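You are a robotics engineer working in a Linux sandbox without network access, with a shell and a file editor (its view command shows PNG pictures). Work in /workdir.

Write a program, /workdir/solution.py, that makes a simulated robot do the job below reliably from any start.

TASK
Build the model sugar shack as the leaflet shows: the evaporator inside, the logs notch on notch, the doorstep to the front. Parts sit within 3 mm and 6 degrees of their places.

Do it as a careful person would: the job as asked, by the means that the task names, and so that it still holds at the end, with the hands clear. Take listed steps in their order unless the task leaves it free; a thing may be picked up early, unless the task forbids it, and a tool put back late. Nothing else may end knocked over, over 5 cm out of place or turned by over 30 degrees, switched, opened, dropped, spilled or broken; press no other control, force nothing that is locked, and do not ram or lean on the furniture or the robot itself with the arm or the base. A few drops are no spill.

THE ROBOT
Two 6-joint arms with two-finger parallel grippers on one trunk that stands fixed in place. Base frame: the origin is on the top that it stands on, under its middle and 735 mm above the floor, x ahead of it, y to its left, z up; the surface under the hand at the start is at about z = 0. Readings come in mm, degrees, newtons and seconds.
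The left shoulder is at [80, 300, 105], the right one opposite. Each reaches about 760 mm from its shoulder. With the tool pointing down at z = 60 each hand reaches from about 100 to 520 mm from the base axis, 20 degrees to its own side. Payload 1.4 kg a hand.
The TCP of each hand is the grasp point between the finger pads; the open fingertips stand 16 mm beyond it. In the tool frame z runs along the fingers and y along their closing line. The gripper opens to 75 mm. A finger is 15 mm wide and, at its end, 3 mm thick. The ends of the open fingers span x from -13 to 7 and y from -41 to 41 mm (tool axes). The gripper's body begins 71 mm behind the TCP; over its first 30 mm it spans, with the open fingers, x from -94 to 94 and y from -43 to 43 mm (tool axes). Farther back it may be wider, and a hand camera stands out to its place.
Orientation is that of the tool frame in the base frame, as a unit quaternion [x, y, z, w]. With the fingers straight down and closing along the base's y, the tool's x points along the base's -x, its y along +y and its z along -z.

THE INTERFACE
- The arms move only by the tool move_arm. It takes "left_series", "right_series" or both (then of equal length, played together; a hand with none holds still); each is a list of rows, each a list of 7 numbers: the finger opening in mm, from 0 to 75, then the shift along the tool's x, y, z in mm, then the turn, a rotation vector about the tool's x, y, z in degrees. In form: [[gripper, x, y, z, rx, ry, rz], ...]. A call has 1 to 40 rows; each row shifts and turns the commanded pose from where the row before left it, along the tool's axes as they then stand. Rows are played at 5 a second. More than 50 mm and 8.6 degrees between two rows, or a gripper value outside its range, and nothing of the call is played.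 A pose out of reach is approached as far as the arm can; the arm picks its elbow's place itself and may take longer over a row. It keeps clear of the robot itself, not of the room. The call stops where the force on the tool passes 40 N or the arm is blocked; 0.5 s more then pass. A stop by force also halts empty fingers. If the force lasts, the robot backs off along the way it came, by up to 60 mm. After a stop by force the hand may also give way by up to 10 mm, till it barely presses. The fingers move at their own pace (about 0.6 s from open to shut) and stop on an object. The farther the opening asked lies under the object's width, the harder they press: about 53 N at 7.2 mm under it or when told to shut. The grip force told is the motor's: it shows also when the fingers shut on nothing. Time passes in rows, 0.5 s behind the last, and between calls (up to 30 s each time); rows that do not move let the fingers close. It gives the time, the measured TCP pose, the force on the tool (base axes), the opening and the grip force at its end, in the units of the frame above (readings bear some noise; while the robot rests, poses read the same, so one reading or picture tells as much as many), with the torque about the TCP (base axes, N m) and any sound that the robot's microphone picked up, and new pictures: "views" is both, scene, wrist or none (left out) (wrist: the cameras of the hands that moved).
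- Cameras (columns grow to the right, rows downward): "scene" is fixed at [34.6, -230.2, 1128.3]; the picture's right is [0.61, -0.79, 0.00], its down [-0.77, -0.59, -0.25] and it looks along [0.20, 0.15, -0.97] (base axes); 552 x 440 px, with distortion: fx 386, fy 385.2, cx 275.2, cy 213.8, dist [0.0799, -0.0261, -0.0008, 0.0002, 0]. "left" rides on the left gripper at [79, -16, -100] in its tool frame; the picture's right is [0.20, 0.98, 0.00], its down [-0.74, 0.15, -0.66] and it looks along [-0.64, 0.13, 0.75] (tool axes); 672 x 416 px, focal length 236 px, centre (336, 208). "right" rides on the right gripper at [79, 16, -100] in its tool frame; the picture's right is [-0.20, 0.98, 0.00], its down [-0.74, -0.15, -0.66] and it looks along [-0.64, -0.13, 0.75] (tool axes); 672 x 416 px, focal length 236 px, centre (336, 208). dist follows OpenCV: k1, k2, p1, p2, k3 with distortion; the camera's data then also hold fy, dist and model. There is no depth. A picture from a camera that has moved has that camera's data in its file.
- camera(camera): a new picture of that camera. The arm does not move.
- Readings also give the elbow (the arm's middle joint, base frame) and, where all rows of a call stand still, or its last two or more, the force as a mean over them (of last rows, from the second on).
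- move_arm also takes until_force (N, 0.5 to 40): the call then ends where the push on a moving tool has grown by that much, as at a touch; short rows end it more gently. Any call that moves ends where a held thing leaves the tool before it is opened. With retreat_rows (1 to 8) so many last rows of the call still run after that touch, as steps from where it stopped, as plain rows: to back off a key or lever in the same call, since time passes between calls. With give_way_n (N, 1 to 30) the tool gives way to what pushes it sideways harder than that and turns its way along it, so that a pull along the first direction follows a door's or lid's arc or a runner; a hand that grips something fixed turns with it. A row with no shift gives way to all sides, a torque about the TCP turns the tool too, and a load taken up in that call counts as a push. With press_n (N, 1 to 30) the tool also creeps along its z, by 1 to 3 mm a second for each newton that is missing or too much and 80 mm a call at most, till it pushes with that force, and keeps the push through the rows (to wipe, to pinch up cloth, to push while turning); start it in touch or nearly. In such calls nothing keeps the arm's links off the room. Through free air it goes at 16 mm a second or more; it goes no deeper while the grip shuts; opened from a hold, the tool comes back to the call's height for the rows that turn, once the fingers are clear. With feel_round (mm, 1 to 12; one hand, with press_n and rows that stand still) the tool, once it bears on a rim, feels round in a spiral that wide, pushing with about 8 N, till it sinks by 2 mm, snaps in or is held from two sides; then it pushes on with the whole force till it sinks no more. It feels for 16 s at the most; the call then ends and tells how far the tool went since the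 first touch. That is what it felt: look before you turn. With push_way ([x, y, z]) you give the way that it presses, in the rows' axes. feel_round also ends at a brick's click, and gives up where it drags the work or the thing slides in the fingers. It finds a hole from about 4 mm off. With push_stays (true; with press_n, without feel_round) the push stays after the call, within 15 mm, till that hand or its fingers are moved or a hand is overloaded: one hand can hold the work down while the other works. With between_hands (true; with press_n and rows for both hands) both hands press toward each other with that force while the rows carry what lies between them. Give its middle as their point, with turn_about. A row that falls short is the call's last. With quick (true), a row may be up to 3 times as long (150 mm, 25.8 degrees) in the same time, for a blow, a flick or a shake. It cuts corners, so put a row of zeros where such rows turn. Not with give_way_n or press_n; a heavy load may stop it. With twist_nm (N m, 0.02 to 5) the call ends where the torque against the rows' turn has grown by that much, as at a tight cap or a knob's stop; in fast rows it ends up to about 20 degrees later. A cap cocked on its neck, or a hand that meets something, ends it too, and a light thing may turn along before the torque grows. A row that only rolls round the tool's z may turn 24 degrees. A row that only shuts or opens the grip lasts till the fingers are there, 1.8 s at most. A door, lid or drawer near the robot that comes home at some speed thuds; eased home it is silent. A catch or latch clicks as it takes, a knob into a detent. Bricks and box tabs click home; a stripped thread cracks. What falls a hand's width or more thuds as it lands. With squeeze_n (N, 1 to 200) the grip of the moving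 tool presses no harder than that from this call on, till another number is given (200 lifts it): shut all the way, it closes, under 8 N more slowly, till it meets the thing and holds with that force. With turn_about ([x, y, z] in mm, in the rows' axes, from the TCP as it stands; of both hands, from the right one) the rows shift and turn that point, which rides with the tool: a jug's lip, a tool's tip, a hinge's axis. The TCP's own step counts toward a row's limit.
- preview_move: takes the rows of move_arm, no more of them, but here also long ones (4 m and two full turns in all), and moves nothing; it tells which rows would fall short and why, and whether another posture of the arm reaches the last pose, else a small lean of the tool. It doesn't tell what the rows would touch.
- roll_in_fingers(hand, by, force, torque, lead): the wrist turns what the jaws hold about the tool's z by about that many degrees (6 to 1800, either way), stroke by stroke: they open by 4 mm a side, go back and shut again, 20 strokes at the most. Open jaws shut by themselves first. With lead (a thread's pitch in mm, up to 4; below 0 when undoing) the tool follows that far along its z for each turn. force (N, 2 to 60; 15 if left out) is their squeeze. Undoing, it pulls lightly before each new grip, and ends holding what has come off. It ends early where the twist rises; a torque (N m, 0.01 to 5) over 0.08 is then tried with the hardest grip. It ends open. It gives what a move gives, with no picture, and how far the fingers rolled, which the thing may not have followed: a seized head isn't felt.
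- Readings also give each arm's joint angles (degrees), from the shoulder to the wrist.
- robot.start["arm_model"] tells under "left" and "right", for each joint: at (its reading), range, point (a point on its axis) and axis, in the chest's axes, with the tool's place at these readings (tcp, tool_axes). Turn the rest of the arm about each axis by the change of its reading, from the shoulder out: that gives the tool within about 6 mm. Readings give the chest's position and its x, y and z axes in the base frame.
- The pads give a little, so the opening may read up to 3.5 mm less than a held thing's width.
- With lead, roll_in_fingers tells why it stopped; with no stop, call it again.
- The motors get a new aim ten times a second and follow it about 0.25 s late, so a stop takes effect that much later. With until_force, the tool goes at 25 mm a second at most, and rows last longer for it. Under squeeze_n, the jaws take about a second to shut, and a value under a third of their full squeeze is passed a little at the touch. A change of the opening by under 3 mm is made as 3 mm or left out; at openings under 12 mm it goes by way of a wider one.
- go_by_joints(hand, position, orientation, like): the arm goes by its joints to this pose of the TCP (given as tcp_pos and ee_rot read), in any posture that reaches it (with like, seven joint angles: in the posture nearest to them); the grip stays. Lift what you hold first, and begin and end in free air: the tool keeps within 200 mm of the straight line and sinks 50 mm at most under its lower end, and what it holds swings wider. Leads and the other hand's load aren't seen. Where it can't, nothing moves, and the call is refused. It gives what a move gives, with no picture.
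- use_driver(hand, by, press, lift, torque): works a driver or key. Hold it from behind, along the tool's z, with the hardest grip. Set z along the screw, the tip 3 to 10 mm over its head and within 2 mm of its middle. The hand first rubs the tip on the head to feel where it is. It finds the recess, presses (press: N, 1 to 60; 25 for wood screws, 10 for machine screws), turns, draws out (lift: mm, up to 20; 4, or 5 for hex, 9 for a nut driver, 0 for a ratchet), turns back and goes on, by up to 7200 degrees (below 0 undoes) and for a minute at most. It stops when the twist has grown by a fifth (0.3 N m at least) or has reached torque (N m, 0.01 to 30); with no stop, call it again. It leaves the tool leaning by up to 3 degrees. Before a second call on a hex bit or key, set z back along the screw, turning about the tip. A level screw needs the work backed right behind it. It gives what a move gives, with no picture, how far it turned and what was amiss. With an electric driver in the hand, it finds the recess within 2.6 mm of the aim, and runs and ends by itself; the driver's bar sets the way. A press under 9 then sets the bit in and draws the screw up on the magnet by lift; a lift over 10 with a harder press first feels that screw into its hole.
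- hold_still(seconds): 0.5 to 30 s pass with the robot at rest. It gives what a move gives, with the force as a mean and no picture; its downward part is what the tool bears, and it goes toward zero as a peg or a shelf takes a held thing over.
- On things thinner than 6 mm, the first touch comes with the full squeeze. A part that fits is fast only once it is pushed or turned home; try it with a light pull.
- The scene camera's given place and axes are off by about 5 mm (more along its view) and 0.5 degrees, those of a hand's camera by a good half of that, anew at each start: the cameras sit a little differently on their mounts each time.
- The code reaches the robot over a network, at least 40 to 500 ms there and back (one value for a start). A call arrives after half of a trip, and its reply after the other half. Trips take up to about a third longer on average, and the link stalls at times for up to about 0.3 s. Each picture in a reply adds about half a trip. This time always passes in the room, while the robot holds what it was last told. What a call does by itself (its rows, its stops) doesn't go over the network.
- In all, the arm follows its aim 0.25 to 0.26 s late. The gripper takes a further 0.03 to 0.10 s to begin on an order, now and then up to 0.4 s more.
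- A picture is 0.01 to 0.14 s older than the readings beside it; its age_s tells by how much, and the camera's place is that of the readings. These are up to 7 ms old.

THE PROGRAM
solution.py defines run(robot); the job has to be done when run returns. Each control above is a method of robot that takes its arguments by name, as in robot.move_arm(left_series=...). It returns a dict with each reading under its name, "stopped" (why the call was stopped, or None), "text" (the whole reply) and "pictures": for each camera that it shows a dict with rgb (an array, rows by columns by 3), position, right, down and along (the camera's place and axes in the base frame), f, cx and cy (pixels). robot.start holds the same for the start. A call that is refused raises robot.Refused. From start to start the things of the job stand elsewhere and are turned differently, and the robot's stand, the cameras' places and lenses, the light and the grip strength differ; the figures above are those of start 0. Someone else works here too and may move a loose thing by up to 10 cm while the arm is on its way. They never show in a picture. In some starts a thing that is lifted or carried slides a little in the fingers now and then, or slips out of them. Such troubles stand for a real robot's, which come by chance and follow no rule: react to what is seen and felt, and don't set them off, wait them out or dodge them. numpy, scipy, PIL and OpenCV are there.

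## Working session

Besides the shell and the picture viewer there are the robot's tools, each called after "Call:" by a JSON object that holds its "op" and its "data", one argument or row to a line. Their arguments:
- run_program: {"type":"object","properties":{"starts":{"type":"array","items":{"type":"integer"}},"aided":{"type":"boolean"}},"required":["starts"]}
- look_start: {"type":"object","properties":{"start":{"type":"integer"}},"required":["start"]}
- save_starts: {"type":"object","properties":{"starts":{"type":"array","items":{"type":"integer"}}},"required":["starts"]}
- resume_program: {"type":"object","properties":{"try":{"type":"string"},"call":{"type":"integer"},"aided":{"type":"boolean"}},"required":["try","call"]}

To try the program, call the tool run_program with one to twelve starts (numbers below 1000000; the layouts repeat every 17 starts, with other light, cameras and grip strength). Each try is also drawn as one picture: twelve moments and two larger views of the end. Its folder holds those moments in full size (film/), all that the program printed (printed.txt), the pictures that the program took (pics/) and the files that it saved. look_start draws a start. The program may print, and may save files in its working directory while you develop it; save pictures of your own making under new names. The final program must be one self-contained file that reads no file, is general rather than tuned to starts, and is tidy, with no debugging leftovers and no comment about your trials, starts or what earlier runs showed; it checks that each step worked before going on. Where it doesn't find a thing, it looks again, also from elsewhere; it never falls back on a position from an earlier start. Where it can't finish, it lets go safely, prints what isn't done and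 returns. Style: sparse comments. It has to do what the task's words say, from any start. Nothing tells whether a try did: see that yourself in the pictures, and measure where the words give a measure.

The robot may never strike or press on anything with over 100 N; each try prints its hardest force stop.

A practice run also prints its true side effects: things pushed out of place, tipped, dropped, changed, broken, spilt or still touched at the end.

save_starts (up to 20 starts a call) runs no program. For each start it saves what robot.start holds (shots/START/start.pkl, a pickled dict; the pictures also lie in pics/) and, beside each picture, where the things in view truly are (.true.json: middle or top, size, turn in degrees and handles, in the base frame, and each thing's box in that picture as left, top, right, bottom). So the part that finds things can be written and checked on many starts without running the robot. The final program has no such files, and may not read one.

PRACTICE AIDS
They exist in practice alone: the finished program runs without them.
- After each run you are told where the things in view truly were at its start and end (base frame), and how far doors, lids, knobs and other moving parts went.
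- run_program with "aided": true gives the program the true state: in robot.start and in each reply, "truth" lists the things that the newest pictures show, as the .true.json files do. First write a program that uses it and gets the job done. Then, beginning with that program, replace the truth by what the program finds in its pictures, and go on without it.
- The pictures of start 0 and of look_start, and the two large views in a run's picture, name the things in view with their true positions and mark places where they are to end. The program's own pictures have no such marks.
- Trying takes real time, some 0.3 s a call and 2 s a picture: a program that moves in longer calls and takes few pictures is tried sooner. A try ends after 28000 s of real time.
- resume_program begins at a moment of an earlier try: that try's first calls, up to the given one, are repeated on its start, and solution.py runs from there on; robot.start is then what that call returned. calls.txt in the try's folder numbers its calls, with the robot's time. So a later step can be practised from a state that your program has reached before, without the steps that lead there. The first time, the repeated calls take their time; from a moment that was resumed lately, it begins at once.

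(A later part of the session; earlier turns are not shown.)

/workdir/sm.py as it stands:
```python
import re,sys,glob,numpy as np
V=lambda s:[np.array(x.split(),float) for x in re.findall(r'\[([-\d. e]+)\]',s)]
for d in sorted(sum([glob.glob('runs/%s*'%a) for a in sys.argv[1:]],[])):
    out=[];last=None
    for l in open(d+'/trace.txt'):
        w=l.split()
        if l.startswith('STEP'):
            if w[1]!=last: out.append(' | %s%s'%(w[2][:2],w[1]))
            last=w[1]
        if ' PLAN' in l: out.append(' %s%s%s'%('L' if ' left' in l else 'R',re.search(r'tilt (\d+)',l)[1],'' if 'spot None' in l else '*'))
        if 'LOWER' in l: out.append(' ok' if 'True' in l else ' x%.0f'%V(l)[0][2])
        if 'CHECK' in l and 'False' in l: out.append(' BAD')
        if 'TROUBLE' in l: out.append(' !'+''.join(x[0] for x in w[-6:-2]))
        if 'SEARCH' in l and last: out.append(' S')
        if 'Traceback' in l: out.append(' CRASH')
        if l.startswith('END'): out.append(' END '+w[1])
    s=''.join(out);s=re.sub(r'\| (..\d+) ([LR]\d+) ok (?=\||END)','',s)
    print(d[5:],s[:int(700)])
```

Call:
{"op": "run_program", "data": {
  "starts": [21,32,29,31,18,19,24,26,30,23,22,25],
  "aided": true
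}}

```text
start 21: the program ran to its end; ended at 1144 s after 886 calls; force stops 0; side effects: none; picture: runs/025_start21/film.png
truly, at the start (base frame, mm): model base middle [245.0, -76.0, 15.0], turned 46.0 degrees; short log middle [304.0, 273.0, 9.0], turned 2.0 degrees; short log middle [572.0, 269.0, 9.0], turned -1.0 degrees; long log middle [215.0, 170.0, 9.0], turned -60.0 degrees; long log middle [321.0, 163.0, 9.0], turned -91.0 degrees; short log middle [302.0, 322.0, 9.0], turned -6.0 degrees; short log middle [432.0, 261.0, 9.0], turned 4.0 degrees; long log middle [363.0, 148.0, 9.0], turned -90.0 degrees; long log middle [411.0, 143.0, 9.0], turned -95.0 degrees; short log middle [448.0, 322.0, 9.0], turned 4.0 degrees; short log middle [373.0, 379.0, 9.0], turned 2.0 degrees; long log middle [467.0, 138.0, 9.0], turned -92.0 degrees; long log middle [515.0, 156.0, 9.0], turned -91.0 degrees; gable middle [533.0, -485.0, 24.0], turned 78.0 degrees; gable middle [357.0, -449.0, 24.0], turned -4.0 degrees; red roof middle [449.0, -303.0, 33.0], turned -89.0 degrees
truly, at the end (base frame, mm): model base middle [245.0, -76.0, 15.0], turned 46.0 degrees; short log middle [209.0, -112.0, 31.0], turned -44.0 degrees; short log middle [210.0, -112.0, 67.0], turned -44.0 degrees; long log middle [222.0, -50.0, 58.0], turned 46.0 degrees; long log middle [271.0, -96.0, 58.0], turned -134.0 degrees; short log middle [209.0, -112.0, 49.0], turned -43.0 degrees; short log middle [284.0, -34.0, 67.0], turned -44.0 degrees; long log middle [271.0, -96.0, 40.0], turned -134.0 degrees; long log middle [222.0, -49.0, 40.0], turned 45.0 degrees; short log middle [284.0, -34.0, 49.0], turned -43.0 degrees; short log middle [285.0, -34.0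, 31.0], turned -44.0 degrees; long log middle [223.0, -49.0, 75.0], turned -133.0 degrees; long log middle [272.0, -96.0, 75.0], turned -134.0 degrees; red roof middle [248.0, -73.0, 111.0], turned 47.0 degrees; white cupola middle [247.0, -73.0, 151.0], turned 46.0 degrees; model evaporator middle [247.0, -73.0, 31.0], turned 46.0 degrees
The sugar shack is built.
true offsets 
t1144 calls 886 pics 135

start 32: the program ran to its end; ended at 1556 s after 1144 calls; force stops 0; side effects: none; picture: runs/025_start32/film.png
truly, at the start (base frame, mm): model base middle [394.0, 14.0, 15.0], turned 113.0 degrees; short log middle [320.0, 374.0, 9.0], turned 1.0 degrees; short log middle [492.0, 367.0, 9.0], turned -3.0 degrees; long log middle [214.0, 194.0, 9.0], turned -72.0 degrees; long log middle [280.0, 254.0, 9.0], turned -94.0 degrees; short log middle [282.0, 413.0, 9.0], turned 6.0 degrees; short log middle [460.0, 413.0, 9.0], turned -6.0 degrees; long log middle [356.0, 240.0, 9.0], turned -86.0 degrees; long log middle [403.0, 237.0, 9.0], turned -92.0 degrees; short log middle [301.0, 498.0, 9.0], turned 31.0 degrees; short log middle [483.0, 495.0, 9.0], turned 41.0 degrees; long log middle [464.0, 255.0, 9.0], turned -90.0 degrees; long log middle [504.0, 252.0, 9.0], turned -94.0 degrees; gable middle [352.0, -188.0, 24.0], turned 70.0 degrees; gable middle [284.0, -437.0, 24.0], turned -59.0 degrees; red roof middle [494.0, -230.0, 33.0], turned -87.0 degrees
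truly, at the end (base frame, mm): model base middle [394.0, 14.0, 15.0], turned 113.0 degrees; short log middle [372.0, 68.0, 67.0], turned 22.0 degrees; long log middle [423.0, 31.0, 58.0], turned -67.0 degrees; long log middle [361.0, 5.0, 58.0], turned -67.0 degrees; short log middle [372.0, 67.0, 31.0], turned 23.0 degrees; long log middle [361.0, 5.0, 40.0], turned -67.0 degrees; long log middle [424.0, 31.0, 40.0], turned -67.0 degrees; short log middle [372.0, 67.0, 49.0], turned 23.0 degrees; long log middle [362.0, 5.0, 75.0], turned -67.0 degrees; long log middle [424.0, 32.0, 75.0], turned 113.0 degrees; gable middle [372.0, 69.0, 100.0], turned 112.0 degrees; red roof middle [393.0, 18.0, 111.0], turned -67.0 degrees; white cupola middle [393.0, 19.0, 151.0], turned 113.0 degrees; model chimney middle [360.0, 96.0, 84.0], turned -155.0 degrees
the left arm stopped: stopped in row 5 (left hand): the held thing left the tool; the commanded pose is now the measured one
The sugar shack is built.
true offsets 
t1556 calls 1144 pics 168

start 29: the program ran to its end; ended at 1436 s after 968 calls; force stops 0; side effects: none; picture: runs/025_start29/film.png
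truly, at the start (base frame, mm): model base middle [384.0, 86.0, 15.0], turned -90.0 degrees; short log middle [274.0, 423.0, 9.0], turned -4.0 degrees; short log middle [530.0, 414.0, 9.0], turned 5.0 degrees; long log middle [162.0, 269.0, 9.0], turned -75.0 degrees; long log middle [278.0, 303.0, 9.0], turned -73.0 degrees; short log middle [272.0, 475.0, 9.0], turned 5.0 degrees; short log middle [402.0, 441.0, 9.0], turned 17.0 degrees; long log middle [364.0, 293.0, 9.0], turned -101.0 degrees; long log middle [412.0, 298.0, 9.0], turned -90.0 degrees; short log middle [245.0, 543.0, 9.0], turned -21.0 degrees; short log middle [383.0, 553.0, 9.0], turned 37.0 degrees; long log middle [463.0, 306.0, 9.0], turned -90.0 degrees; long log middle [509.0, 303.0, 9.0], turned -92.0 degrees; gable middle [321.0, -364.0, 24.0], turned 13.0 degrees; gable middle [660.0, -297.0, 24.0], turned -7.0 degrees; red roof middle [441.0, -140.0, 33.0], turned -84.0 degrees
truly, at the end (base frame, mm): model base middle [384.0, 86.0, 15.0], turned -90.0 degrees; long log middle [350.0, 82.0, 75.0], turned 90.0 degrees; long log middle [418.0, 82.0, 75.0], turned 90.0 degrees; red roof middle [384.0, 83.0, 111.0], turned -90.0 degrees; white cupola middle [385.0, 83.0, 151.0], turned 90.0 degrees; blue model door middle [329.0, 90.0, 42.0], turned -90.0 degrees; model chimney middle [385.0, -1.0, 84.0], turned 90.0 degrees; model barrel middle [384.0, 173.0, 34.0], turned -19.0 degrees
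The sugar shack is built.
true offsets 
t1436 calls 968 pics 140

start 31: the program ran to its end; ended at 1139 s after 947 calls; force stops 0; side effects: none; picture: runs/025_start31/film.png
truly, at the start (base frame, mm): model base middle [382.0, -163.0, 15.0], turned 7.0 degrees; short log middle [330.0, 172.0, 9.0], turned 3.0 degrees; short log middle [472.0, 169.0, 9.0], turned -1.0 degrees; long log middle [201.0, -17.0, 9.0], turned -63.0 degrees; long log middle [299.0, 25.0, 9.0], turned -98.0 degrees; short log middle [195.0, 101.0, 9.0], turned 17.0 degrees; short log middle [453.0, 214.0, 9.0], turned 4.0 degrees; long log middle [352.0, 59.0, 9.0], turned -84.0 degrees; long log middle [408.0, 22.0, 9.0], turned -100.0 degrees; short log middle [363.0, 301.0, 9.0], turned -3.0 degrees; short log middle [505.0, 270.0, 9.0], turned 8.0 degrees; long log middle [462.0, 57.0, 9.0], turned -95.0 degrees; long log middle [512.0, 27.0, 9.0], turned -88.0 degrees; gable middle [455.0, -478.0, 24.0], turned 105.0 degrees; gable middle [204.0, -652.0, 24.0], turned -41.0 degrees; red roof middle [418.0, -346.0, 33.0], turned 175.0 degrees
truly, at the end (base frame, mm): model base middle [382.0, -163.0, 15.0], turned 7.0 degrees; short log middle [440.0, -156.0, 49.0], turned 97.0 degrees; short log middle [333.0, -168.0, 49.0], turned -83.0 degrees; long log middle [391.0, -195.0, 40.0], turned -174.0 degrees; long log middle [383.0, -128.0, 40.0], turned -174.0 degrees; short log middle [440.0, -156.0, 31.0], turned 97.0 degrees; short log middle [332.0, -168.0, 67.0], turned -83.0 degrees; long log middle [382.0, -128.0, 58.0], turned -174.0 degrees; long log middle [390.0, -195.0, 58.0], turned -174.0 degrees; short log middle [439.0, -156.0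, 67.0], turned -83.0 degrees; short log middle [333.0, -168.0, 31.0], turned -83.0 degrees; long log middle [382.0, -128.0, 75.0], turned -174.0 degrees; long log middle [389.0, -195.0, 75.0], turned -173.0 degrees; gable middle [332.0, -169.0, 100.0], turned -173.0 degrees; gable middle [439.0, -155.0, 100.0], turned 7.0 degrees; red roof middle [387.0, -162.0, 111.0], turned -173.0 degrees
The sugar shack is built.
true offsets 
t1139 calls 947 pics 141

start 18: the program ran to its end; ended at 1933 s after 1159 calls; force stops 0; side effects: none; picture: runs/025_start18/film.png
truly, at the start (base frame, mm): model base middle [396.0, 126.0, 15.0], turned -84.0 degrees; short log middle [310.0, 476.0, 9.0], turned -6.0 degrees; short log middle [491.0, 465.0, 9.0], turned -2.0 degrees; long log middle [203.0, 253.0, 9.0], turned -50.0 degrees; long log middle [319.0, 348.0, 9.0], turned -84.0 degrees; short log middle [297.0, 520.0, 9.0], turned 3.0 degrees; short log middle [522.0, 518.0, 9.0], turned -8.0 degrees; long log middle [372.0, 359.0, 9.0], turned -91.0 degrees; long log middle [425.0, 336.0, 9.0], turned -89.0 degrees; short log middle [225.0, 568.0, 9.0], turned 6.0 degrees; short log middle [429.0, 567.0, 9.0], turned 5.0 degrees; long log middle [461.0, 348.0, 9.0], turned -90.0 degrees; long log middle [512.0, 364.0, 9.0], turned -95.0 degrees; gable middle [200.0, -298.0, 24.0], turned 118.0 degrees; gable middle [620.0, -255.0, 24.0], turned -7.0 degrees; red roof middle [464.0, -102.0, 33.0], turned -87.0 degrees
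truly, at the end (base frame, mm): model base middle [396.0, 126.0, 15.0], turned -84.0 degrees; short log middle [390.0, 175.0, 49.0], turned 6.0 degrees; short log middle [402.0, 68.0, 67.0], turned 7.0 degrees; long log middle [363.0, 118.0, 75.0], turned -84.0 degrees; long log middle [362.0, 118.0, 40.0], turned -83.0 degrees; short log middle [390.0, 176.0, 31.0], turned 7.0 degrees; long log middle [430.0, 126.0, 75.0], turned -84.0 degrees; short log middle [402.0, 67.0, 49.0], turned 6.0 degrees; long log middle [362.0, 118.0, 58.0], turned 96.0 degrees; long log middle [430.0, 125.0, 58.0], turned 96.0 degrees; gable middle [403.0, 69.0, 100.0], turned -84.0 degrees; red roof middle [397.0, 122.0, 111.0], turned 96.0 degrees; white cupola middle [396.0, 123.0, 151.0], turned 96.0 degrees; blue model door middle [340.0, 124.0, 42.0], turned -84.0 degrees; model chimney middle [406.0, 39.0, 84.0], turned 96.0 degrees; model barrel middle [387.0, 213.0, 34.0], turned 67.0 degrees
the short log is not where it was
the gable does not lie as planned
the gable does not lie as planned
The sugar shack is built.
true offsets 
t1933 calls 1159 pics 170

start 19: the program ran to its end; ended at 1326 s after 983 calls; force stops 0; side effects: none; picture: runs/025_start19/film.png
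truly, at the start (base frame, mm): model base middle [379.0, 136.0, 15.0], turned 90.0 degrees; short log middle [251.0, 457.0, 9.0], turned -6.0 degrees; short log middle [460.0, 465.0, 9.0], turned 0.0 degrees; long log middle [198.0, 348.0, 9.0], turned -72.0 degrees; long log middle [274.0, 339.0, 9.0], turned -106.0 degrees; short log middle [293.0, 514.0, 9.0], turned -13.0 degrees; short log middle [501.0, 518.0, 9.0], turned 11.0 degrees; long log middle [353.0, 364.0, 9.0], turned -86.0 degrees; long log middle [404.0, 366.0, 9.0], turned -87.0 degrees; short log middle [325.0, 593.0, 9.0], turned 13.0 degrees; short log middle [510.0, 579.0, 9.0], turned -18.0 degrees; long log middle [449.0, 346.0, 9.0], turned -84.0 degrees; long log middle [501.0, 349.0, 9.0], turned -88.0 degrees; gable middle [449.0, -260.0, 24.0], turned 83.0 degrees; gable middle [301.0, -305.0, 24.0], turned 134.0 degrees; red roof middle [452.0, -103.0, 33.0], turned 97.0 degrees
truly, at the end (base frame, mm): model base middle [379.0, 136.0, 15.0], turned 90.0 degrees; short log middle [378.0, 194.0, 49.0], turned 1.0 degrees; short log middle [379.0, 86.0, 31.0], turned 0.0 degrees; long log middle [345.0, 139.0, 40.0], turned -90.0 degrees; long log middle [345.0, 139.0, 58.0], turned 90.0 degrees; short log middle [379.0, 194.0, 31.0], turned 0.0 degrees; short log middle [379.0, 194.0, 67.0], turned 1.0 degrees; long log middle [413.0, 140.0, 40.0], turned -90.0 degrees; long log middle [413.0, 140.0, 58.0], turned -90.0 degrees; short log middle [380.0, 86.0, 49.0], turned 1.0 degrees; long log middle [346.0, 140.0, 75.0], turned -89.0 degrees; long log middle [414.0, 141.0, 75.0], turned -89.0 degrees; gable middle [380.0, 194.0, 100.0], turned -90.0 degrees; red roof middle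 [380.0, 140.0, 111.0], turned 90.0 degrees; white cupola middle [379.0, 141.0, 151.0], turned -89.0 degrees; model chimney middle [378.0, 223.0, 84.0], turned 90.0 degrees
The sugar shack is built.
true offsets 
t1326 calls 983 pics 141

start 24: the program ran to its end; ended at 1580 s after 1000 calls; force stops 0; side effects: none; picture: runs/025_start24/film.png
truly, at the start (base frame, mm): model base middle [304.0, 21.0, 15.0], turned -33.0 degrees; short log middle [204.0, 368.0, 9.0], turned 4.0 degrees; short log middle [536.0, 373.0, 9.0], turned 8.0 degrees; long log middle [194.0, 260.0, 9.0], turned -109.0 degrees; long log middle [283.0, 237.0, 9.0], turned -84.0 degrees; short log middle [334.0, 393.0, 9.0], turned 6.0 degrees; short log middle [469.0, 423.0, 9.0], turned 1.0 degrees; long log middle [366.0, 251.0, 9.0], turned -81.0 degrees; long log middle [422.0, 263.0, 9.0], turned -93.0 degrees; short log middle [271.0, 471.0, 9.0], turned -146.0 degrees; short log middle [409.0, 515.0, 9.0], turned -153.0 degrees; long log middle [467.0, 255.0, 9.0], turned -94.0 degrees; long log middle [526.0, 209.0, 9.0], turned -87.0 degrees; gable middle [422.0, -433.0, 24.0], turned 65.0 degrees; gable middle [657.0, -413.0, 24.0], turned 38.0 degrees; red roof middle [454.0, -214.0, 33.0], turned -103.0 degrees
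truly, at the end (base frame, mm): model base middle [304.0, 21.0, 15.0], turned -33.0 degrees; short log middle [262.0, 48.0, 67.0], turned -123.0 degrees; long log middle [289.0, -10.0, 58.0], turned 147.0 degrees; long log middle [326.0, 48.0, 58.0], turned -33.0 degrees; short log middle [261.0, 47.0, 31.0], turned 56.0 degrees; long log middle [326.0, 47.0, 40.0], turned 147.0 degrees; long log middle [326.0, 47.0, 75.0], turned -33.0 degrees; short log middle [262.0, 47.0, 49.0], turned -123.0 degrees; long log middle [289.0, -10.0, 75.0], turned -33.0 degrees; long log middle [288.0, -10.0, 40.0], turned -33.0 degrees; gable middle [262.0, 48.0, 100.0], turned 147.0 degrees; red roof middle [307.0, 19.0, 111.0], turned -33.0 degrees; white cupola middle [306.0, 19.0, 151.0], turned 149.0 degrees; model chimney middle [377.0, -27.0, 84.0], turned -33.0 degrees; model barrel middle [231.0, 69.0, 34.0], turned -118.0 degrees
the short log cannot be put down as it is held
The sugar shack is built.
true offsets 
t1580 calls 1000 pics 151

start 26: the program ran to its end; ended at 1373 s after 1054 calls; force stops 0; side effects: none; picture: runs/025_start26/film.png
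truly, at the start (base frame, mm): model base middle [335.0, -40.0, 15.0], turned 176.0 degrees; short log middle [210.0, 334.0, 9.0], turned 17.0 degrees; short log middle [458.0, 373.0, 9.0], turned 5.0 degrees; long log middle [202.0, 163.0, 9.0], turned -58.0 degrees; long log middle [298.0, 250.0, 9.0], turned -89.0 degrees; short log middle [274.0, 387.0, 9.0], turned -1.0 degrees; short log middle [441.0, 420.0, 9.0], turned 7.0 degrees; long log middle [374.0, 236.0, 9.0], turned -89.0 degrees; long log middle [423.0, 258.0, 9.0], turned -88.0 degrees; short log middle [259.0, 499.0, 9.0], turned 169.0 degrees; short log middle [446.0, 496.0, 9.0], turned 18.0 degrees; long log middle [469.0, 258.0, 9.0], turned -96.0 degrees; long log middle [531.0, 218.0, 9.0], turned -89.0 degrees; gable middle [232.0, -404.0, 24.0], turned 78.0 degrees; gable middle [603.0, -323.0, 24.0], turned 165.0 degrees; red roof middle [455.0, -225.0, 33.0], turned -79.0 degrees
truly, at the end (base frame, mm): model base middle [335.0, -40.0, 15.0], turned 176.0 degrees; short log middle [277.0, -37.0, 67.0], turned -94.0 degrees; short log middle [277.0, -37.0, 31.0], turned -94.0 degrees; long log middle [329.0, -75.0, 75.0], turned -3.0 degrees; short log middle [277.0, -37.0, 49.0], turned 87.0 degrees; long log middle [334.0, -7.0, 75.0], turned -4.0 degrees; red roof middle [332.0, -41.0, 111.0], turned -4.0 degrees; white cupola middle [331.0, -40.0, 151.0], turned -4.0 degrees; model chimney middle [247.0, -35.0, 84.0], turned -4.0 degrees; model barrel middle [423.0, -46.0, 34.0], turned -16.0 degrees
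no long log is to be found
the barrel cannot be put down as it is held
the barrel cannot be put down as it is held
The sugar shack is built.
true offsets 
t1373 calls 1054 pics 164

start 30: the program ran to its end; ended at 1680 s after 1257 calls; force stops 0; side effects: none; picture: runs/025_start30/film.png
truly, at the start (base frame, mm): model base middle [380.0, -122.0, 15.0], turned -87.0 degrees; short log middle [278.0, 239.0, 9.0], turned 2.0 degrees; short log middle [430.0, 255.0, 9.0], turned -17.0 degrees; long log middle [218.0, 95.0, 9.0], turned -104.0 degrees; long log middle [285.0, 126.0, 9.0], turned -97.0 degrees; short log middle [276.0, 280.0, 9.0], turned 2.0 degrees; short log middle [558.0, 306.0, 9.0], turned -4.0 degrees; long log middle [348.0, 118.0, 9.0], turned -99.0 degrees; long log middle [418.0, 103.0, 9.0], turned -93.0 degrees; short log middle [241.0, 345.0, 9.0], turned -9.0 degrees; short log middle [420.0, 411.0, 9.0], turned -39.0 degrees; long log middle [470.0, 138.0, 9.0], turned -91.0 degrees; long log middle [510.0, 148.0, 9.0], turned -90.0 degrees; gable middle [412.0, -590.0, 24.0], turned 177.0 degrees; gable middle [137.0, -479.0, 24.0], turned -118.0 degrees; red roof middle [615.0, -461.0, 33.0], turned 23.0 degrees
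truly, at the end (base frame, mm): model base middle [380.0, -122.0, 15.0], turned -87.0 degrees; short log middle [377.0, -73.0, 31.0], turned 3.0 degrees; short log middle [383.0, -179.0, 67.0], turned -177.0 degrees; long log middle [413.0, -125.0, 40.0], turned -87.0 degrees; long log middle [346.0, -128.0, 40.0], turned -87.0 degrees; short log middle [382.0, -180.0, 49.0], turned -177.0 degrees; short log middle [377.0, -73.0, 49.0], turned 3.0 degrees; long log middle [414.0, -124.0, 58.0], turned -87.0 degrees; long log middle [346.0, -128.0, 58.0], turned -87.0 degrees; short log middle [378.0, -71.0, 67.0], turned -177.0 degrees; short log middle [383.0, -181.0, 31.0], turned -176.0 degrees; long log middle [414.0, -123.0, 75.0], turned -87.0 degrees; long log middle [346.0, -127.0, 75.0], turned -87.0 degrees; gable middle [376.0, -72.0, 100.0], turned -87.0 degrees; gable middle [382.0, -180.0, 100.0], turned -87.0 degrees; red roof middle [379.0, -127.0, 111.0], turned -87.0 degrees
the short log is not where it was
the gable is not where it was
The sugar shack is built.
true offsets 
t1680 calls 1257 pics 188

start 23: the program ran to its end; ended at 1424 s after 970 calls; force stops 0; side effects: none; picture: runs/025_start23/film.png
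truly, at the start (base frame, mm): model base middle [375.0, 58.0, 15.0], turned 4.0 degrees; short log middle [266.0, 410.0, 9.0], turned -3.0 degrees; short log middle [534.0, 414.0, 9.0], turned 11.0 degrees; long log middle [229.0, 306.0, 9.0], turned -72.0 degrees; long log middle [297.0, 287.0, 9.0], turned -95.0 degrees; short log middle [280.0, 471.0, 9.0], turned 2.0 degrees; short log middle [408.0, 426.0, 9.0], turned 4.0 degrees; long log middle [341.0, 265.0, 9.0], turned -92.0 degrees; long log middle [395.0, 305.0, 9.0], turned -94.0 degrees; short log middle [232.0, 538.0, 9.0], turned -15.0 degrees; short log middle [427.0, 515.0, 9.0], turned -25.0 degrees; long log middle [458.0, 296.0, 9.0], turned -78.0 degrees; long log middle [510.0, 298.0, 9.0], turned -90.0 degrees; gable middle [236.0, -373.0, 24.0], turned -107.0 degrees; gable middle [524.0, -382.0, 24.0], turned -69.0 degrees; red roof middle [441.0, -120.0, 33.0], turned -86.0 degrees
truly, at the end (base frame, mm): model base middle [375.0, 58.0, 15.0], turned 4.0 degrees; long log middle [376.0, 93.0, 75.0], turned 4.0 degrees; red roof middle [378.0, 59.0, 111.0], turned -176.0 degrees; white cupola middle [378.0, 59.0, 151.0], turned -176.0 degrees; model chimney middle [462.0, 64.0, 84.0], turned -86.0 degrees; model barrel middle [288.0, 51.0, 34.0], turned 156.0 degrees
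the long log is not where it was
The sugar shack is built.
true offsets 
t1424 calls 970 pics 144

start 22: the program ran to its end; ended at 1460 s after 1010 calls; force stops 0; side effects: none; picture: runs/025_start22/film.png
truly, at the start (base frame, mm): model base middle [165.0, -37.0, 15.0], turned -88.0 degrees; short log middle [261.0, 343.0, 9.0], turned 4.0 degrees; short log middle [468.0, 361.0, 9.0], turned -6.0 degrees; long log middle [212.0, 228.0, 9.0], turned -82.0 degrees; long log middle [277.0, 174.0, 9.0], turned -78.0 degrees; short log middle [313.0, 384.0, 9.0], turned 3.0 degrees; short log middle [455.0, 414.0, 9.0], turned -10.0 degrees; long log middle [357.0, 249.0, 9.0], turned -80.0 degrees; long log middle [412.0, 248.0, 9.0], turned -90.0 degrees; short log middle [275.0, 445.0, 9.0], turned -23.0 degrees; short log middle [461.0, 466.0, 9.0], turned 1.0 degrees; long log middle [469.0, 244.0, 9.0], turned -88.0 degrees; long log middle [516.0, 237.0, 9.0], turned -91.0 degrees; gable middle [654.0, -373.0, 24.0], turned -122.0 degrees; gable middle [132.0, -308.0, 24.0], turned 177.0 degrees; red roof middle [395.0, 40.0, 33.0], turned -79.0 degrees
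truly, at the end (base frame, mm): model base middle [165.0, -37.0, 15.0], turned -88.0 degrees; short log middle [163.0, 13.0, 31.0], turned 2.0 degrees; long log middle [131.0, -42.0, 58.0], turned -87.0 degrees; long log middle [200.0, -39.0, 58.0], turned -87.0 degrees; short log middle [163.0, 13.0, 49.0], turned 2.0 degrees; long log middle [200.0, -39.0, 75.0], turned -87.0 degrees; short log middle [162.0, 13.0, 67.0], turned 4.0 degrees; long log middle [131.0, -43.0, 40.0], turned -88.0 degrees; long log middle [132.0, -42.0, 75.0], turned -87.0 degrees; gable middle [163.0, 14.0, 100.0], turned 93.0 degrees; red roof middle [165.0, -40.0, 112.0], turned -87.0 degrees; white cupola middle [165.0, -41.0, 151.0], turned -87.0 degrees; model chimney middle [168.0, -125.0, 84.0], turned 92.0 degrees; model barrel middle [162.0, 51.0, 34.0], turned 109.0 degrees
The sugar shack is built.
true offsets 
t1460 calls 1004 pics 149

start 25: the program ran to its end; ended at 1274 s after 1022 calls; force stops 0; side effects: none; picture: runs/025_start25/film.png
truly, at the start (base frame, mm): model base middle [260.0, 20.0, 15.0], turned 107.0 degrees; short log middle [328.0, 364.0, 9.0], turned 179.0 degrees; short log middle [458.0, 375.0, 9.0], turned 6.0 degrees; long log middle [197.0, 246.0, 9.0], turned -125.0 degrees; long log middle [275.0, 248.0, 9.0], turned -93.0 degrees; short log middle [265.0, 412.0, 9.0], turned -1.0 degrees; short log middle [450.0, 429.0, 9.0], turned -1.0 degrees; long log middle [378.0, 256.0, 9.0], turned -90.0 degrees; long log middle [424.0, 246.0, 9.0], turned -92.0 degrees; short log middle [308.0, 482.0, 9.0], turned 35.0 degrees; short log middle [430.0, 492.0, 9.0], turned 1.0 degrees; long log middle [472.0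, 241.0, 9.0], turned -91.0 degrees; long log middle [518.0, 238.0, 9.0], turned -93.0 degrees; gable middle [576.0, -327.0, 24.0], turned 166.0 degrees; gable middle [376.0, -417.0, 24.0], turned -39.0 degrees; red roof middle [460.0, -197.0, 33.0], turned -98.0 degrees
truly, at the end (base frame, mm): model base middle [260.0, 20.0, 15.0], turned 107.0 degrees; long log middle [291.0, 34.0, 75.0], turned -73.0 degrees; long log middle [226.0, 15.0, 75.0], turned -73.0 degrees; red roof middle [259.0, 24.0, 112.0], turned -73.0 degrees; white cupola middle [258.0, 24.0, 151.0], turned 107.0 degrees; model chimney middle [236.0, 104.0, 84.0], turned -73.0 degrees; model barrel middle [285.0, -64.0, 34.0], turned -154.0 degrees
the short log cannot be put down as it is held
the left arm stopped: stopped (left hand): the held thing left the tool; the commanded pose is now the measured one
The sugar shack is built.
true offsets 
t1274 calls 1022 pics 160
```

```bash
cd /workdir && python3 sm.py 025; python3 t51.py 025 | tail -30; cat t51.py
```

```text
025_start18  | sh11 L20 !nwiw S L28* L10 ok | ga14 R24* !nlap R20* !nlap R22* S L20 ok | ga15 R10* L10 ok | ro16 R10* L30 ok | cu17 R10* L30 ok END t1933
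025_start19  | ga14 R0* L10 ok | ga15 R31 x4 x4 ok | ch19 R20* L30 ok END t1326
025_start21  END t1144
025_start22  | ga14 R30 x2 x2 ok | ga15 R24* R10 ok | ba18 R0* L30 ok END t1460
025_start23  | lo13 L10 !nwiw S L10 ok | ga14 R30 x5 ok | ga15 R0* L10 ok END t1424
025_start24  | sh2 L0 !aiih ok | lo8 L0 x2 ok | ga14 R20 x3 ok | ga15 R36* L10 ok | ro16 R10* L10 ok END t1580
025_start25  | sh6 L0 !aiih ok | lo9 L10 !ntmo S L10 ok | lo13 L15* L14 ok | ga14 R20 x3 ok | ga15 R13 x4 x4 ok END t1274
025_start26  | lo5 L20 x3 x3 ok | sh11 L14* R10 ok | lo13 !itbf S L10 ok | ba18 R20 !aiih !aiih R20 ok END t1373
025_start29  | lo13 L10* L10 ok | ga15 R20* L10 ok END t1436
025_start30  | sh2 L0* R0 ok | sh6 L0* !nwiw S L0* R0 ok | sh10 L0* R10 ok | sh11 L15* R15* L10* L15* R10 ok | ga14 R10 !nwiw S R10 ok | ga15 R17* R10 ok | ro16 R31* R20 ok END t1680
025_start31  | sh10 L0* R0 ok | sh11 L30 x2 ok END t1139
025_start32  | do0 L10* R20 ok | lo9 L10 !ntmo S L10 ok | lo12 L20* L10 ok | ga15 R20 x3 x4 ok | ro16 R40 x6 x6 ok | cu17 R10* L30 ok | ch19 R20* L30 ok END t1556
1 2 [ 0.5  0.  -1. ] [0.5 0.  0. ] 1.4
2 12 [0.2 0.2 0. ] [0.6 0.6 0. ] 1.0
3 12 [0.2 0.1 0. ] [0.6 0.9 0. ] 2.0
4 12 [0.2 0.2 0. ] [0.7 0.6 0. ] 1.4
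5 12 [0.3 0.1 0. ] [0.6 0.6 0. ] 1.4
6 12 [0.1 0.3 0. ] [0.6 0.6 0. ] 1.4
7 12 [ 0.4 -0.1  0. ] [0.6 0.8 0. ] 1.4
8 12 [-0.1  0.7  0. ] [0.6 0.6 0. ] 2.0
9 12 [0.2 0.5 0. ] [0.4 0.8 0. ] 2.0
10 12 [-0.2  0.4  0. ] [0.6 0.8 0. ] 2.0
11 12 [0. 0. 0.] [0.4 0.8 0. ] 1.4
12 12 [-0.2  0.2 -1. ] [0.6 0.7 0. ] 1.7
13 12 [ 0.   0.2 -1. ] [0.7 0.7 0. ] 1.7
14 12 [ 0.2  0.2 -0.2] [0.7 0.8 0.4] 1.4
15 12 [ 0.2 -0.2 -0.2] [0.6 0.6 0.4] 1.4
16 12 [-0.2  0.  -0.8] [0.7 0.7 0.4] 1.7
17 4 [-0.5  0.2  0. ] [0.5 0.8 0. ] 1.4
import re,glob,sys,numpy as np,collections
R=collections.defaultdict(list)
for d in sorted(sum([glob.glob('runs/%s*'%a) for a in sys.argv[1:]],[])):
    last={}
    for l in open(d+'/trace.txt'):
        if l.startswith('  TRUTH base'):
            for m in re.finditer(r' (\d+):(-?\d+),(-?\d+),(-?\d+)',l): last[int(m[1])]=[int(v) for v in m.groups()[1:]]
    for k,v in last.items():
        if abs(v[2])<2 or k>15: R[k].append(v)
for k in sorted(R): v=np.array(R[k]);print(k,len(v),v.mean(0).round(1),v.std(0).round(1),np.linalg.norm(v,axis=1).max().round(1))
```

```bash
cd /workdir && grep -n -i "left the tool\|held thing" runs/025_start32/* runs/025_start25/* 2>/dev/null | cut -c1-300 | head; cat src/e_arm.py
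```

```text
runs/025_start32/printed.txt:1:the left arm stopped: stopped in row 5 (left hand): the held thing left the tool; the commanded pose is now the measured one
runs/025_start32/solution.py:1156:        """How far the fingertips, or the corners of the held thing, are from where tool pose T would put them."""
runs/025_start32/solution.py:1162:        """How much higher any corner of the held thing is than tool pose T would put it."""
runs/025_start32/trace.txt:739: TROUBLE the left arm stopped: stopped in row 5 (left hand): the held thing left the tool; the commanded pose is now the measured one call 485
runs/025_start25/printed.txt:2:the left arm stopped: stopped (left hand): the held thing left the tool; the commanded pose is now the measured one
runs/025_start25/solution.py:1156:        """How far the fingertips, or the corners of the held thing, are from where tool pose T would put them."""
runs/025_start25/solution.py:1162:        """How much higher any corner of the held thing is than tool pose T would put it."""
runs/025_start25/trace.txt:707: TROUBLE the left arm stopped: stopped (left hand): the held thing left the tool; the commanded pose is now the measured one call 442
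# ---------------------------------------------------------------- the arms

class Zone(Shape):
    """Room that the robot itself wants round its own parts. Some of it is dared when nothing else is left."""
    dared = 0

    def distance(self, points):
        return super().distance(points) + Zone.dared


FINGER_OUTLINE = [(15.1, -5.2, -.1, 2.9), (-11.3, -30.1, 1.1, 7.6), (-50, -61.9, 3, 23.7)]  # z, far x, inner, outer y
LINKS = [Shape([(lathe((38, -25), (38, length + 25), sides=8), 'white')]) for length in (264, 252, 90)]
STAND = Shape([(points, 'dark') for y in (-300, 300) for points in
               (box((22, 98), (y - 102, y + 102), (0, 5)), lathe((40, 0), (48, 70), (48, 150), sides=8) + (60, y, 0))]
              + [(lathe((56, 0), (56, 38), (38, 75)) - 10 * X, 'dark'),
                 (np.vstack([ring(22, 60, 8) - 10 * X, ring(60, 650, 8) - 130 * X]), 'dark')])
LINK_ZONES = [Zone([(lathe((72, -50), (72, length + 60), sides=8), 'any')]) for length in (264, 252, 90)]
STAND_ZONE = Zone([(box((22, 98), (y - 102, y + 102), (0, 65)), 'any') for y in (-300, 300)]
                  + [(lathe((64, 0), (64, 42), (48, 87)) - 10 * X, 'any'),
                     (np.vstack([ring(36, 60, 8) - 10 * X, ring(70, 650, 8) - 130 * X]), 'any')])
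SHOULDER_ZONE, UPPER_ARM_ZONE = (Zone([(points, 'any')]) for points in
                                 (box((-40, 50), 45, (65, 140)), box(35, 45, (-35, 290))))
JOINT_FRICTION, FRICTION_PER_LOAD = np.array([.14, .4, .44, .34, .32, .29]), np.array([0, .03, 0, 0, 0, 0])
JOINT_DROOP = np.array([0, -.06, -.07, 0, 0, 0])
JOINT_SAG = np.array([0, .04, .04, .55, 1.1, 0])
JOINT_TOLERANCE = np.array([.04, .06, .07, .09, .11, .18])
WANDER = spread(.7, .2)


class Trouble(Exception):
    """Something did not go as planned."""


def taper(sections):
    return [np.vstack(pair) for pair in zip(sections, sections[1:])]


def finger_shape(side):
    return Shape([(points, 'dark') for points in taper([box((far, 7), (0, side * thick), (z, z))[::2]
                                                        for z, far, thick in FINGER])])


def palm_shape(side):
    stalk = np.vstack([box((-20, -8), 9, (-126, -104)), box((66, 78), (-side * 8, -side * 24), (-124, -104))])
    return Shape([(points, 'dark') for points in
                  (box((-92, 3), 48, (-84, -66)), lathe((33, -84), (33, -185), sides=8) - 44 * X,
                   box((66, 101), (0, -side * 32), (-125, -90)), stalk)])


def finger_outline(opening):
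    """The fingers as their own camera sees them, and the parts of the hand behind them."""
    fingers, roots = [], [box((-60, 12), 52, (-100, -63))]
    for s in (-1, 1):
        fingers += taper([box((far, 6.4), (s * (opening / 2 + inner), s * (opening / 2 + outer)), (z, z))[::2]
                          for z, far, inner, outer in FINGER_OUTLINE])
        roots.append(box((-62, 8), (s * (opening / 2 - 1), s * (opening / 2 + 28)), (-70, -44)))
    fingers, roots = (Shape([(points, 'dark') for points in solids]) for solids in (fingers, roots))
    fingers.sharp[:] = False
    return fingers, roots


def read_pose(reply, side):
    return pose(reply[side + '_tcp_pos'], Rotation.from_quat(reply[side + '_ee_rot']).as_matrix())


class Chain:
    """An arm's nominal kinematics, for arrays of joint angles. In its plane, a place is height + 1j * radius."""

    def __init__(self, model, chest):
        self.used = np.array([low < high for low, high in model['range']])
        at, limits, point, axis = (np.array(model[k], float)[self.used] for k in ('at', 'range', 'point', 'axis'))
        self.mirror = -np.sign(axis[0, 2])
        at, self.limits, point = self.mirrored(at), np.sort(self.mirrored(limits.T).T), point + chest
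        wrist = point[5] + axis[5] * (axis[5] @ (point[4] - point[5]))
        self.foot = point[0] * (1, 1, 0)
        self.tool = np.array(model['tool_axes']) @ (np.add(model['tcp'], chest) - wrist)
        flat = (np.vstack([point[1:4], wrist]) - self.foot) @ spin(2, -at[0]) @ (1j, 0, 1)
        self.shoulder = flat[0]
        self.links = np.diff(flat) * np.exp(-1j * np.radians(np.cumsum(at[1:4])))

    def mirrored(self, q):
        """Joint readings as angles of the chain, and the other way round."""
        return q * (self.mirror, 1, 1, 1, self.mirror, self.mirror) + (0, 0, 0, 0, 90 - 90 * self.mirror, 0)

    def flat(self, q):
        links = self.links * np.exp(1j * np.radians(np.cumsum(q[..., 1:4], -1)))
        return self.shoulder + np.cumsum(np.concatenate([0 * links[..., :1], links], -1), -1)

    def bones(self, q):
        """Places of the shoulder, the elbow and the two wrist joints."""
        flat = self.flat(q)[..., None]
        return self.foot + spin(2, -q[..., :1])[..., 0] * flat.imag + Z * flat.real

    def forward(self, q):
        T = np.tile(SAME, q.shape[:-1] + (1, 1))
        T[..., :3, :3] = (spin(2, -q[..., 0]) @ spin(1, q[..., 1:4].sum(-1)) @ spin(0, 90 - q[..., 4])
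                          @ spin(2, -q[..., 5]))
        T[..., :3, 3] = self.bones(q)[..., 3, :] + T[..., :3, :3] @ self.tool
        return T

    def inverse(self, T):
        wrist = T[..., :3, 3] - T[..., :3, :3] @ self.tool - self.foot
        swing = -np.arctan2(wrist[..., 1], wrist[..., 0])
        R = spin(2, np.degrees(swing)) @ T[..., :3, :3]
        pitch = np.arctan2(R[..., 0, 2], R[..., 2, 2]) % (2 * np.pi)
        upper, fore, hand = self.links
        span = wrist[..., 2] + 1j * np.hypot(wrist[..., 0], wrist[..., 1]) - self.shoulder - hand * np.exp(1j * pitch)
        bend = (abs(span) ** 2 - abs(upper) ** 2 - abs(fore) ** 2) / (2 * abs(upper * fore))
        elbow = np.arccos(np.clip(bend, -1, 1)) - np.angle(fore / upper)
        shoulder = np.angle(span / (upper + fore * np.exp(1j * elbow)))
        return np.degrees(np.stack([swing, shoulder, elbow, pitch - shoulder - elbow,
                                    np.arccos(np.clip(-R[..., 1, 2], -1, 1)),
                                    np.arctan2(-R[..., 1, 0], R[..., 1, 1])], -1))

    def torques(self, q):
        """Roughly what the arm's weight puts on each joint, in N m."""
        radius = self.flat(q).imag / 1000
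        pitch, lean = np.radians(q[..., 1:4].sum(-1)), np.radians(90 - q[..., 4])
        hand = .46 * np.sin(pitch) * np.cos(lean)
        arm = [(radius[..., j:] - radius[..., j:j + 1]) @ (4.4, 11.8, 7.4, 14.7)[j:] + hand for j in range(3)]
        return np.stack([0 * hand, *arm, -.46 * np.cos(pitch) * np.sin(lean), 0 * hand], -1)

    def own_room(self, q, points):
        """How far each posture's points are from the shoulder and the upper arm."""
        swung = (points - self.foot) @ spin(2, -q[:, 0])
        upper = (swung - (self.shoulder.imag, 0, self.shoulder.real)) @ spin(1, q[:, 1] + np.angle(self.links[0], True))
        room = np.minimum(SHOULDER_ZONE.distance(swung.reshape(-1, 3)), UPPER_ARM_ZONE.distance(upper.reshape(-1, 3)))
        return room.reshape(len(q), -1).min(1)

    def leeway(self, q):
        """Degrees to the nearest joint limit or awkward posture."""
        limits = np.minimum(q - self.limits[:, 0], self.limits[:, 1] - q).min(-1)
        return np.minimum.reduce([limits, q[..., 2] - 18, 70 - abs(q[..., 4] - 90), (self.flat(q)[..., 3].imag - 70) / 4])


class Arm:
    """An arm with its hand and camera. Its joints have offsets, sag and play, which are learnt from pictures."""

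    def __init__(self, robot, side, belief):
        self.robot, self.side, self.sign = robot, side, 1 if side == 'left' else -1
        self.chain = Chain(robot.start['arm_model'][side], np.array(robot.start['chest position']))
        self.opening, self.held, self.held_width, self.pictures, self.shunned = 75., None, 0, 0, []
        self.parking = np.array([-70. * self.sign, -12, 62, 62, 90, 0])
        self.take(robot.start)
        self.aim, self.looked_at, self.push = self.q, self.q, np.zeros(6)
        self.foot = Frame(belief, None, SAME, spread((5, 5, 3), .6, pose(self.chain.foot)))
        self.flaws = np.r_[np.zeros(6), JOINT_SAG]
        belief.add(self, np.diag(np.r_[1, 1, 1, 1.8, 1.8, 2.5, 0, .05, .05, .2, .4, 0] ** 2))
        self.tool = Frame(belief, self, SAME, WANDER)
        mount = inv(read_pose(robot.start, side)) @ camera_pose(robot.start['pictures'][side])
        self.camera = Frame(belief, self.tool, mount, spread((1.8, 1.8, 3), .4))
        self.palm, self.fingers = palm_shape(self.sign), [finger_shape(s) for s in (-1, 1)]
        fingers = [np.vstack([skin[skin[:, 2] > -10] for skin in [finger.skin(3, 300)]] + [finger.skin(8, 90)])
                   for finger in self.fingers]
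        self.skin = np.vstack(fingers + [self.palm.skin(9, 350)])
        self.skin_side = np.repeat([-1, 1, 0], [len(fingers[0]), len(fingers[1]), len(self.skin) - len(np.vstack(fingers))])
        self.padding = np.clip(-self.skin[:, 2] / 20, 0, 3)

    def take(self, reply):
        """Joint angles from their readings, refined by the finer reading of the TCP."""
        q = self.chain.mirrored(np.array(reply[self.side + '_joint angles'])[self.chain.used])
        place = self.chain.forward(q)[:3, 3]
        J = (self.chain.forward(q + np.eye(6) / 100)[:, :3, 3] - place) * 100
        self.q = q + J @ np.linalg.solve(J.T @ J + 7 * np.eye(3), reply[self.side + '_tcp_pos'] - place)
        self.reply, self.width = reply, reply[self.side + '_opening']

    def correct(self, error):
        self.flaws = self.flaws + error

    def bent(self, q):
        return q + self.flaws[:6] + self.flaws[6:] * self.chain.torques(q)

    def placed(self):
        return self.foot.local @ self.chain.forward(self.bent(self.q))

    def jacobian(self):
        q = self.bent(self.q)
        T = self.chain.forward(q)
        turns = np.array([pose_twist(inv(T) @ moved) for moved in self.chain.forward(q + np.eye(6) / 100)]).T * 100
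        J = adjoint(inv(T)) @ self.foot.jacobian()
        J[:, self.slot] += np.c_[turns, turns * self.chain.torques(self.q)]
        return J

    def forward(self, q):
        return self.foot.local @ self.chain.forward(self.bent(q)) @ self.tool.local

    def inverse(self, T):
        q = goal = self.chain.inverse(inv(self.foot.local) @ T @ inv(self.tool.local))
        for _ in range(2):
            q = q + goal - self.bent(q)
        return q

    def wander(self):
        """What the model leaves unexplained is renewed as the joints move."""
        keep = .97 * np.exp(-np.linalg.norm(self.q - self.looked_at) / 45)
        self.tool.local = blend(SAME, self.tool.local, keep)
        self.tool.loosen(WANDER * (1 - keep ** 2), keep)
        self.looked_at = self.q

    def link_bodies(self, shapes, q=None):
        bones = carry(self.foot.local, self.chain.bones(self.bent(self.q if q is None else q)))
        return [(shape, pose(a) @ aligned(Z, b - a)) for shape, a, b in zip(shapes, bones, bones[1:])]

    def hand_bodies(self):
        T = self.tool.placed()
        return [(self.palm, T)] + [(finger, T @ pose(s * self.width / 2 * Y)) for s, finger in zip((-1, 1), self.fingers)]

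    def hand_points(self, opening):
        return self.skin + self.skin_side[:, None] * opening / 2 * Y

    def clearance(self, q, obstacles, opening, load=np.zeros((0, 3)), most=25):
        """The room that the arm, the hand and points carried by it have in each posture."""
        bones = carry(self.foot.local, self.chain.bones(self.bent(q)))
        links = np.array([np.interp(np.linspace(.5, 3, 18), range(4), k) for k in np.eye(4)]).T @ bones
        hand = carry(self.forward(q), np.vstack([self.hand_points(opening), load]))
        radii = np.r_[self.padding, np.zeros(len(load)), np.full(links.shape[1], 40)]
        return np.minimum(obstacles.clearance(np.concatenate([hand, links], 1), radii, most),
                          self.chain.own_room(q, hand[:, ::5]))

    def check(self, reply, aim):
        """Take in the reply to a move, and make sure that the arm and its load have arrived."""
        self.take(reply)
        self.aim = aim
        distance, angle = gap(self.chain.forward(aim), self.chain.forward(self.q))
        if reply['stopped'] or distance > 35 or angle > 8:
            self.aim = self.q
            self.relax()
            raise Trouble(f"the {self.side} arm stopped: {reply['stopped'] or 'it fell short'}")
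        if self.has_dropped():
            raise Trouble(f'the {self.held.kind.name} slipped out of the fingers')

    def has_dropped(self):
        return self.held and self.width < self.held_width - 5.5

    def play(self, aims, **options):
        T = self.chain.forward(np.array([self.aim] + aims))
        steps = [pose_twist(inv(A) @ B) for A, B in zip(T, T[1:])]
        rows = [[float(v) for v in (self.opening, *step[:3], *np.degrees(step[3:]))] for step in steps]
        return self.robot.move_arm(**{self.side + '_series': rows, 'views': 'none', **options})

    def send(self, aims, **options):
        """Command the joints through these angles, a row each."""
        for first in range(0, len(aims), 40):
            batch = aims[first:first + 40]
            self.check(self.play(batch, **options), batch[-1])

    def aim_at(self, aim):
        """Give the motors exactly these angles, close to where they stand."""
        T, like = self.chain.forward(aim), np.zeros(len(self.chain.used))
        like[self.chain.used] = self.chain.mirrored(aim)
        try:
            return self.robot.go_by_joints(hand=self.side, position=T[:3, 3].tolist(), like=like.tolist(),
                                           orientation=Rotation.from_matrix(T[:3, :3]).as_quat().tolist())
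        except self.robot.Refused:
            return self.play(list(np.linspace(self.aim, aim, 4)[1:]))

    def relax(self):
        aim = self.q + JOINT_DROOP
        self.take(self.aim_at(aim))
        self.aim = aim

    def travel(self, path, pace=38):
        aims = []
        for a, b in zip([self.aim] + list(path), path):
            T = self.chain.forward(np.linspace(a, b, 9))
            distance, angle = np.max([gap(A, B) for A, B in zip(T, T[1:])], 0) * 8
            aims += list(np.linspace(a, b, 2 + int(max(distance / pace, angle / 7.5, abs(b - a).max() / 9)))[1:])
        before = aims[-2] if len(aims) > 1 else self.aim
        self.send(aims[:-1] + [aims[-1] + (before - aims[-1]) * share for share in (.3, 0)])
        self.push[:] = 0
        self.nudge(path[-1])

    def nudge(self, goal):
        """One closed-loop step of the joints toward the goal, against their friction."""
        error, before = goal - self.q, self.q
        way = np.sign(error) * (abs(error) > JOINT_TOLERANCE)
        friction = JOINT_FRICTION + FRICTION_PER_LOAD * abs(self.chain.torques(goal)) + .2 * np.minimum(abs(error), 1.3)
        self.push *= self.push * way > 0
        aim = np.clip(goal + way * friction + self.push + JOINT_DROOP, *(self.chain.limits + (.2, -.2)).T)
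        self.check(self.aim_at(aim), aim)
        stuck = (self.q - before) * way < .3 * abs(error)
        self.push = np.clip(self.push + .12 * way, -.5, .5) * stuck

    def miss(self, T, thing=None):
        """How far the fingertips, or the corners of the held thing, are from where tool pose T would put them."""
        points = carry(thing.local, thing.kind.shape.corners) if thing else box(7, self.width / 2, (0, TIP))
        off = carry(self.tool.placed(), points) - carry(T, points)
        return np.linalg.norm(off * ((1, 1, .4) if thing else 1), axis=1).max()

    def above(self, T):
        """How much higher any corner of the held thing is than tool pose T would put it."""
        corners = carry(self.held.local, self.held.kind.shape.corners)
        return (carry(self.tool.placed(), corners) - carry(T, corners))[:, 2].max()

    def settle(self, T, tolerance, tries, thing=None):
        for _ in range(tries):
            if self.miss(T, thing) > tolerance:
                self.nudge(self.inverse(T))

    def follow(self, tool, start, end):
        """Move along the poses tool(height), in steps that are the shorter the lower it is."""
        count = int(np.ceil(abs(np.log((end + 12) / (start + 12))) / .3))
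        for height in np.geomspace(start + 12, end + 12, count + 1)[1:] - 12:
            self.nudge(self.inverse(tool(height)))

    def grip(self, opening):
        self.opening = float(np.clip(opening, 0, 75))
        self.send([self.aim] * 2)

    def picture(self):
        self.send([self.aim], views='wrist')
        self.wander()
        self.pictures += 1
        return self.reply['pictures'][self.side]
```

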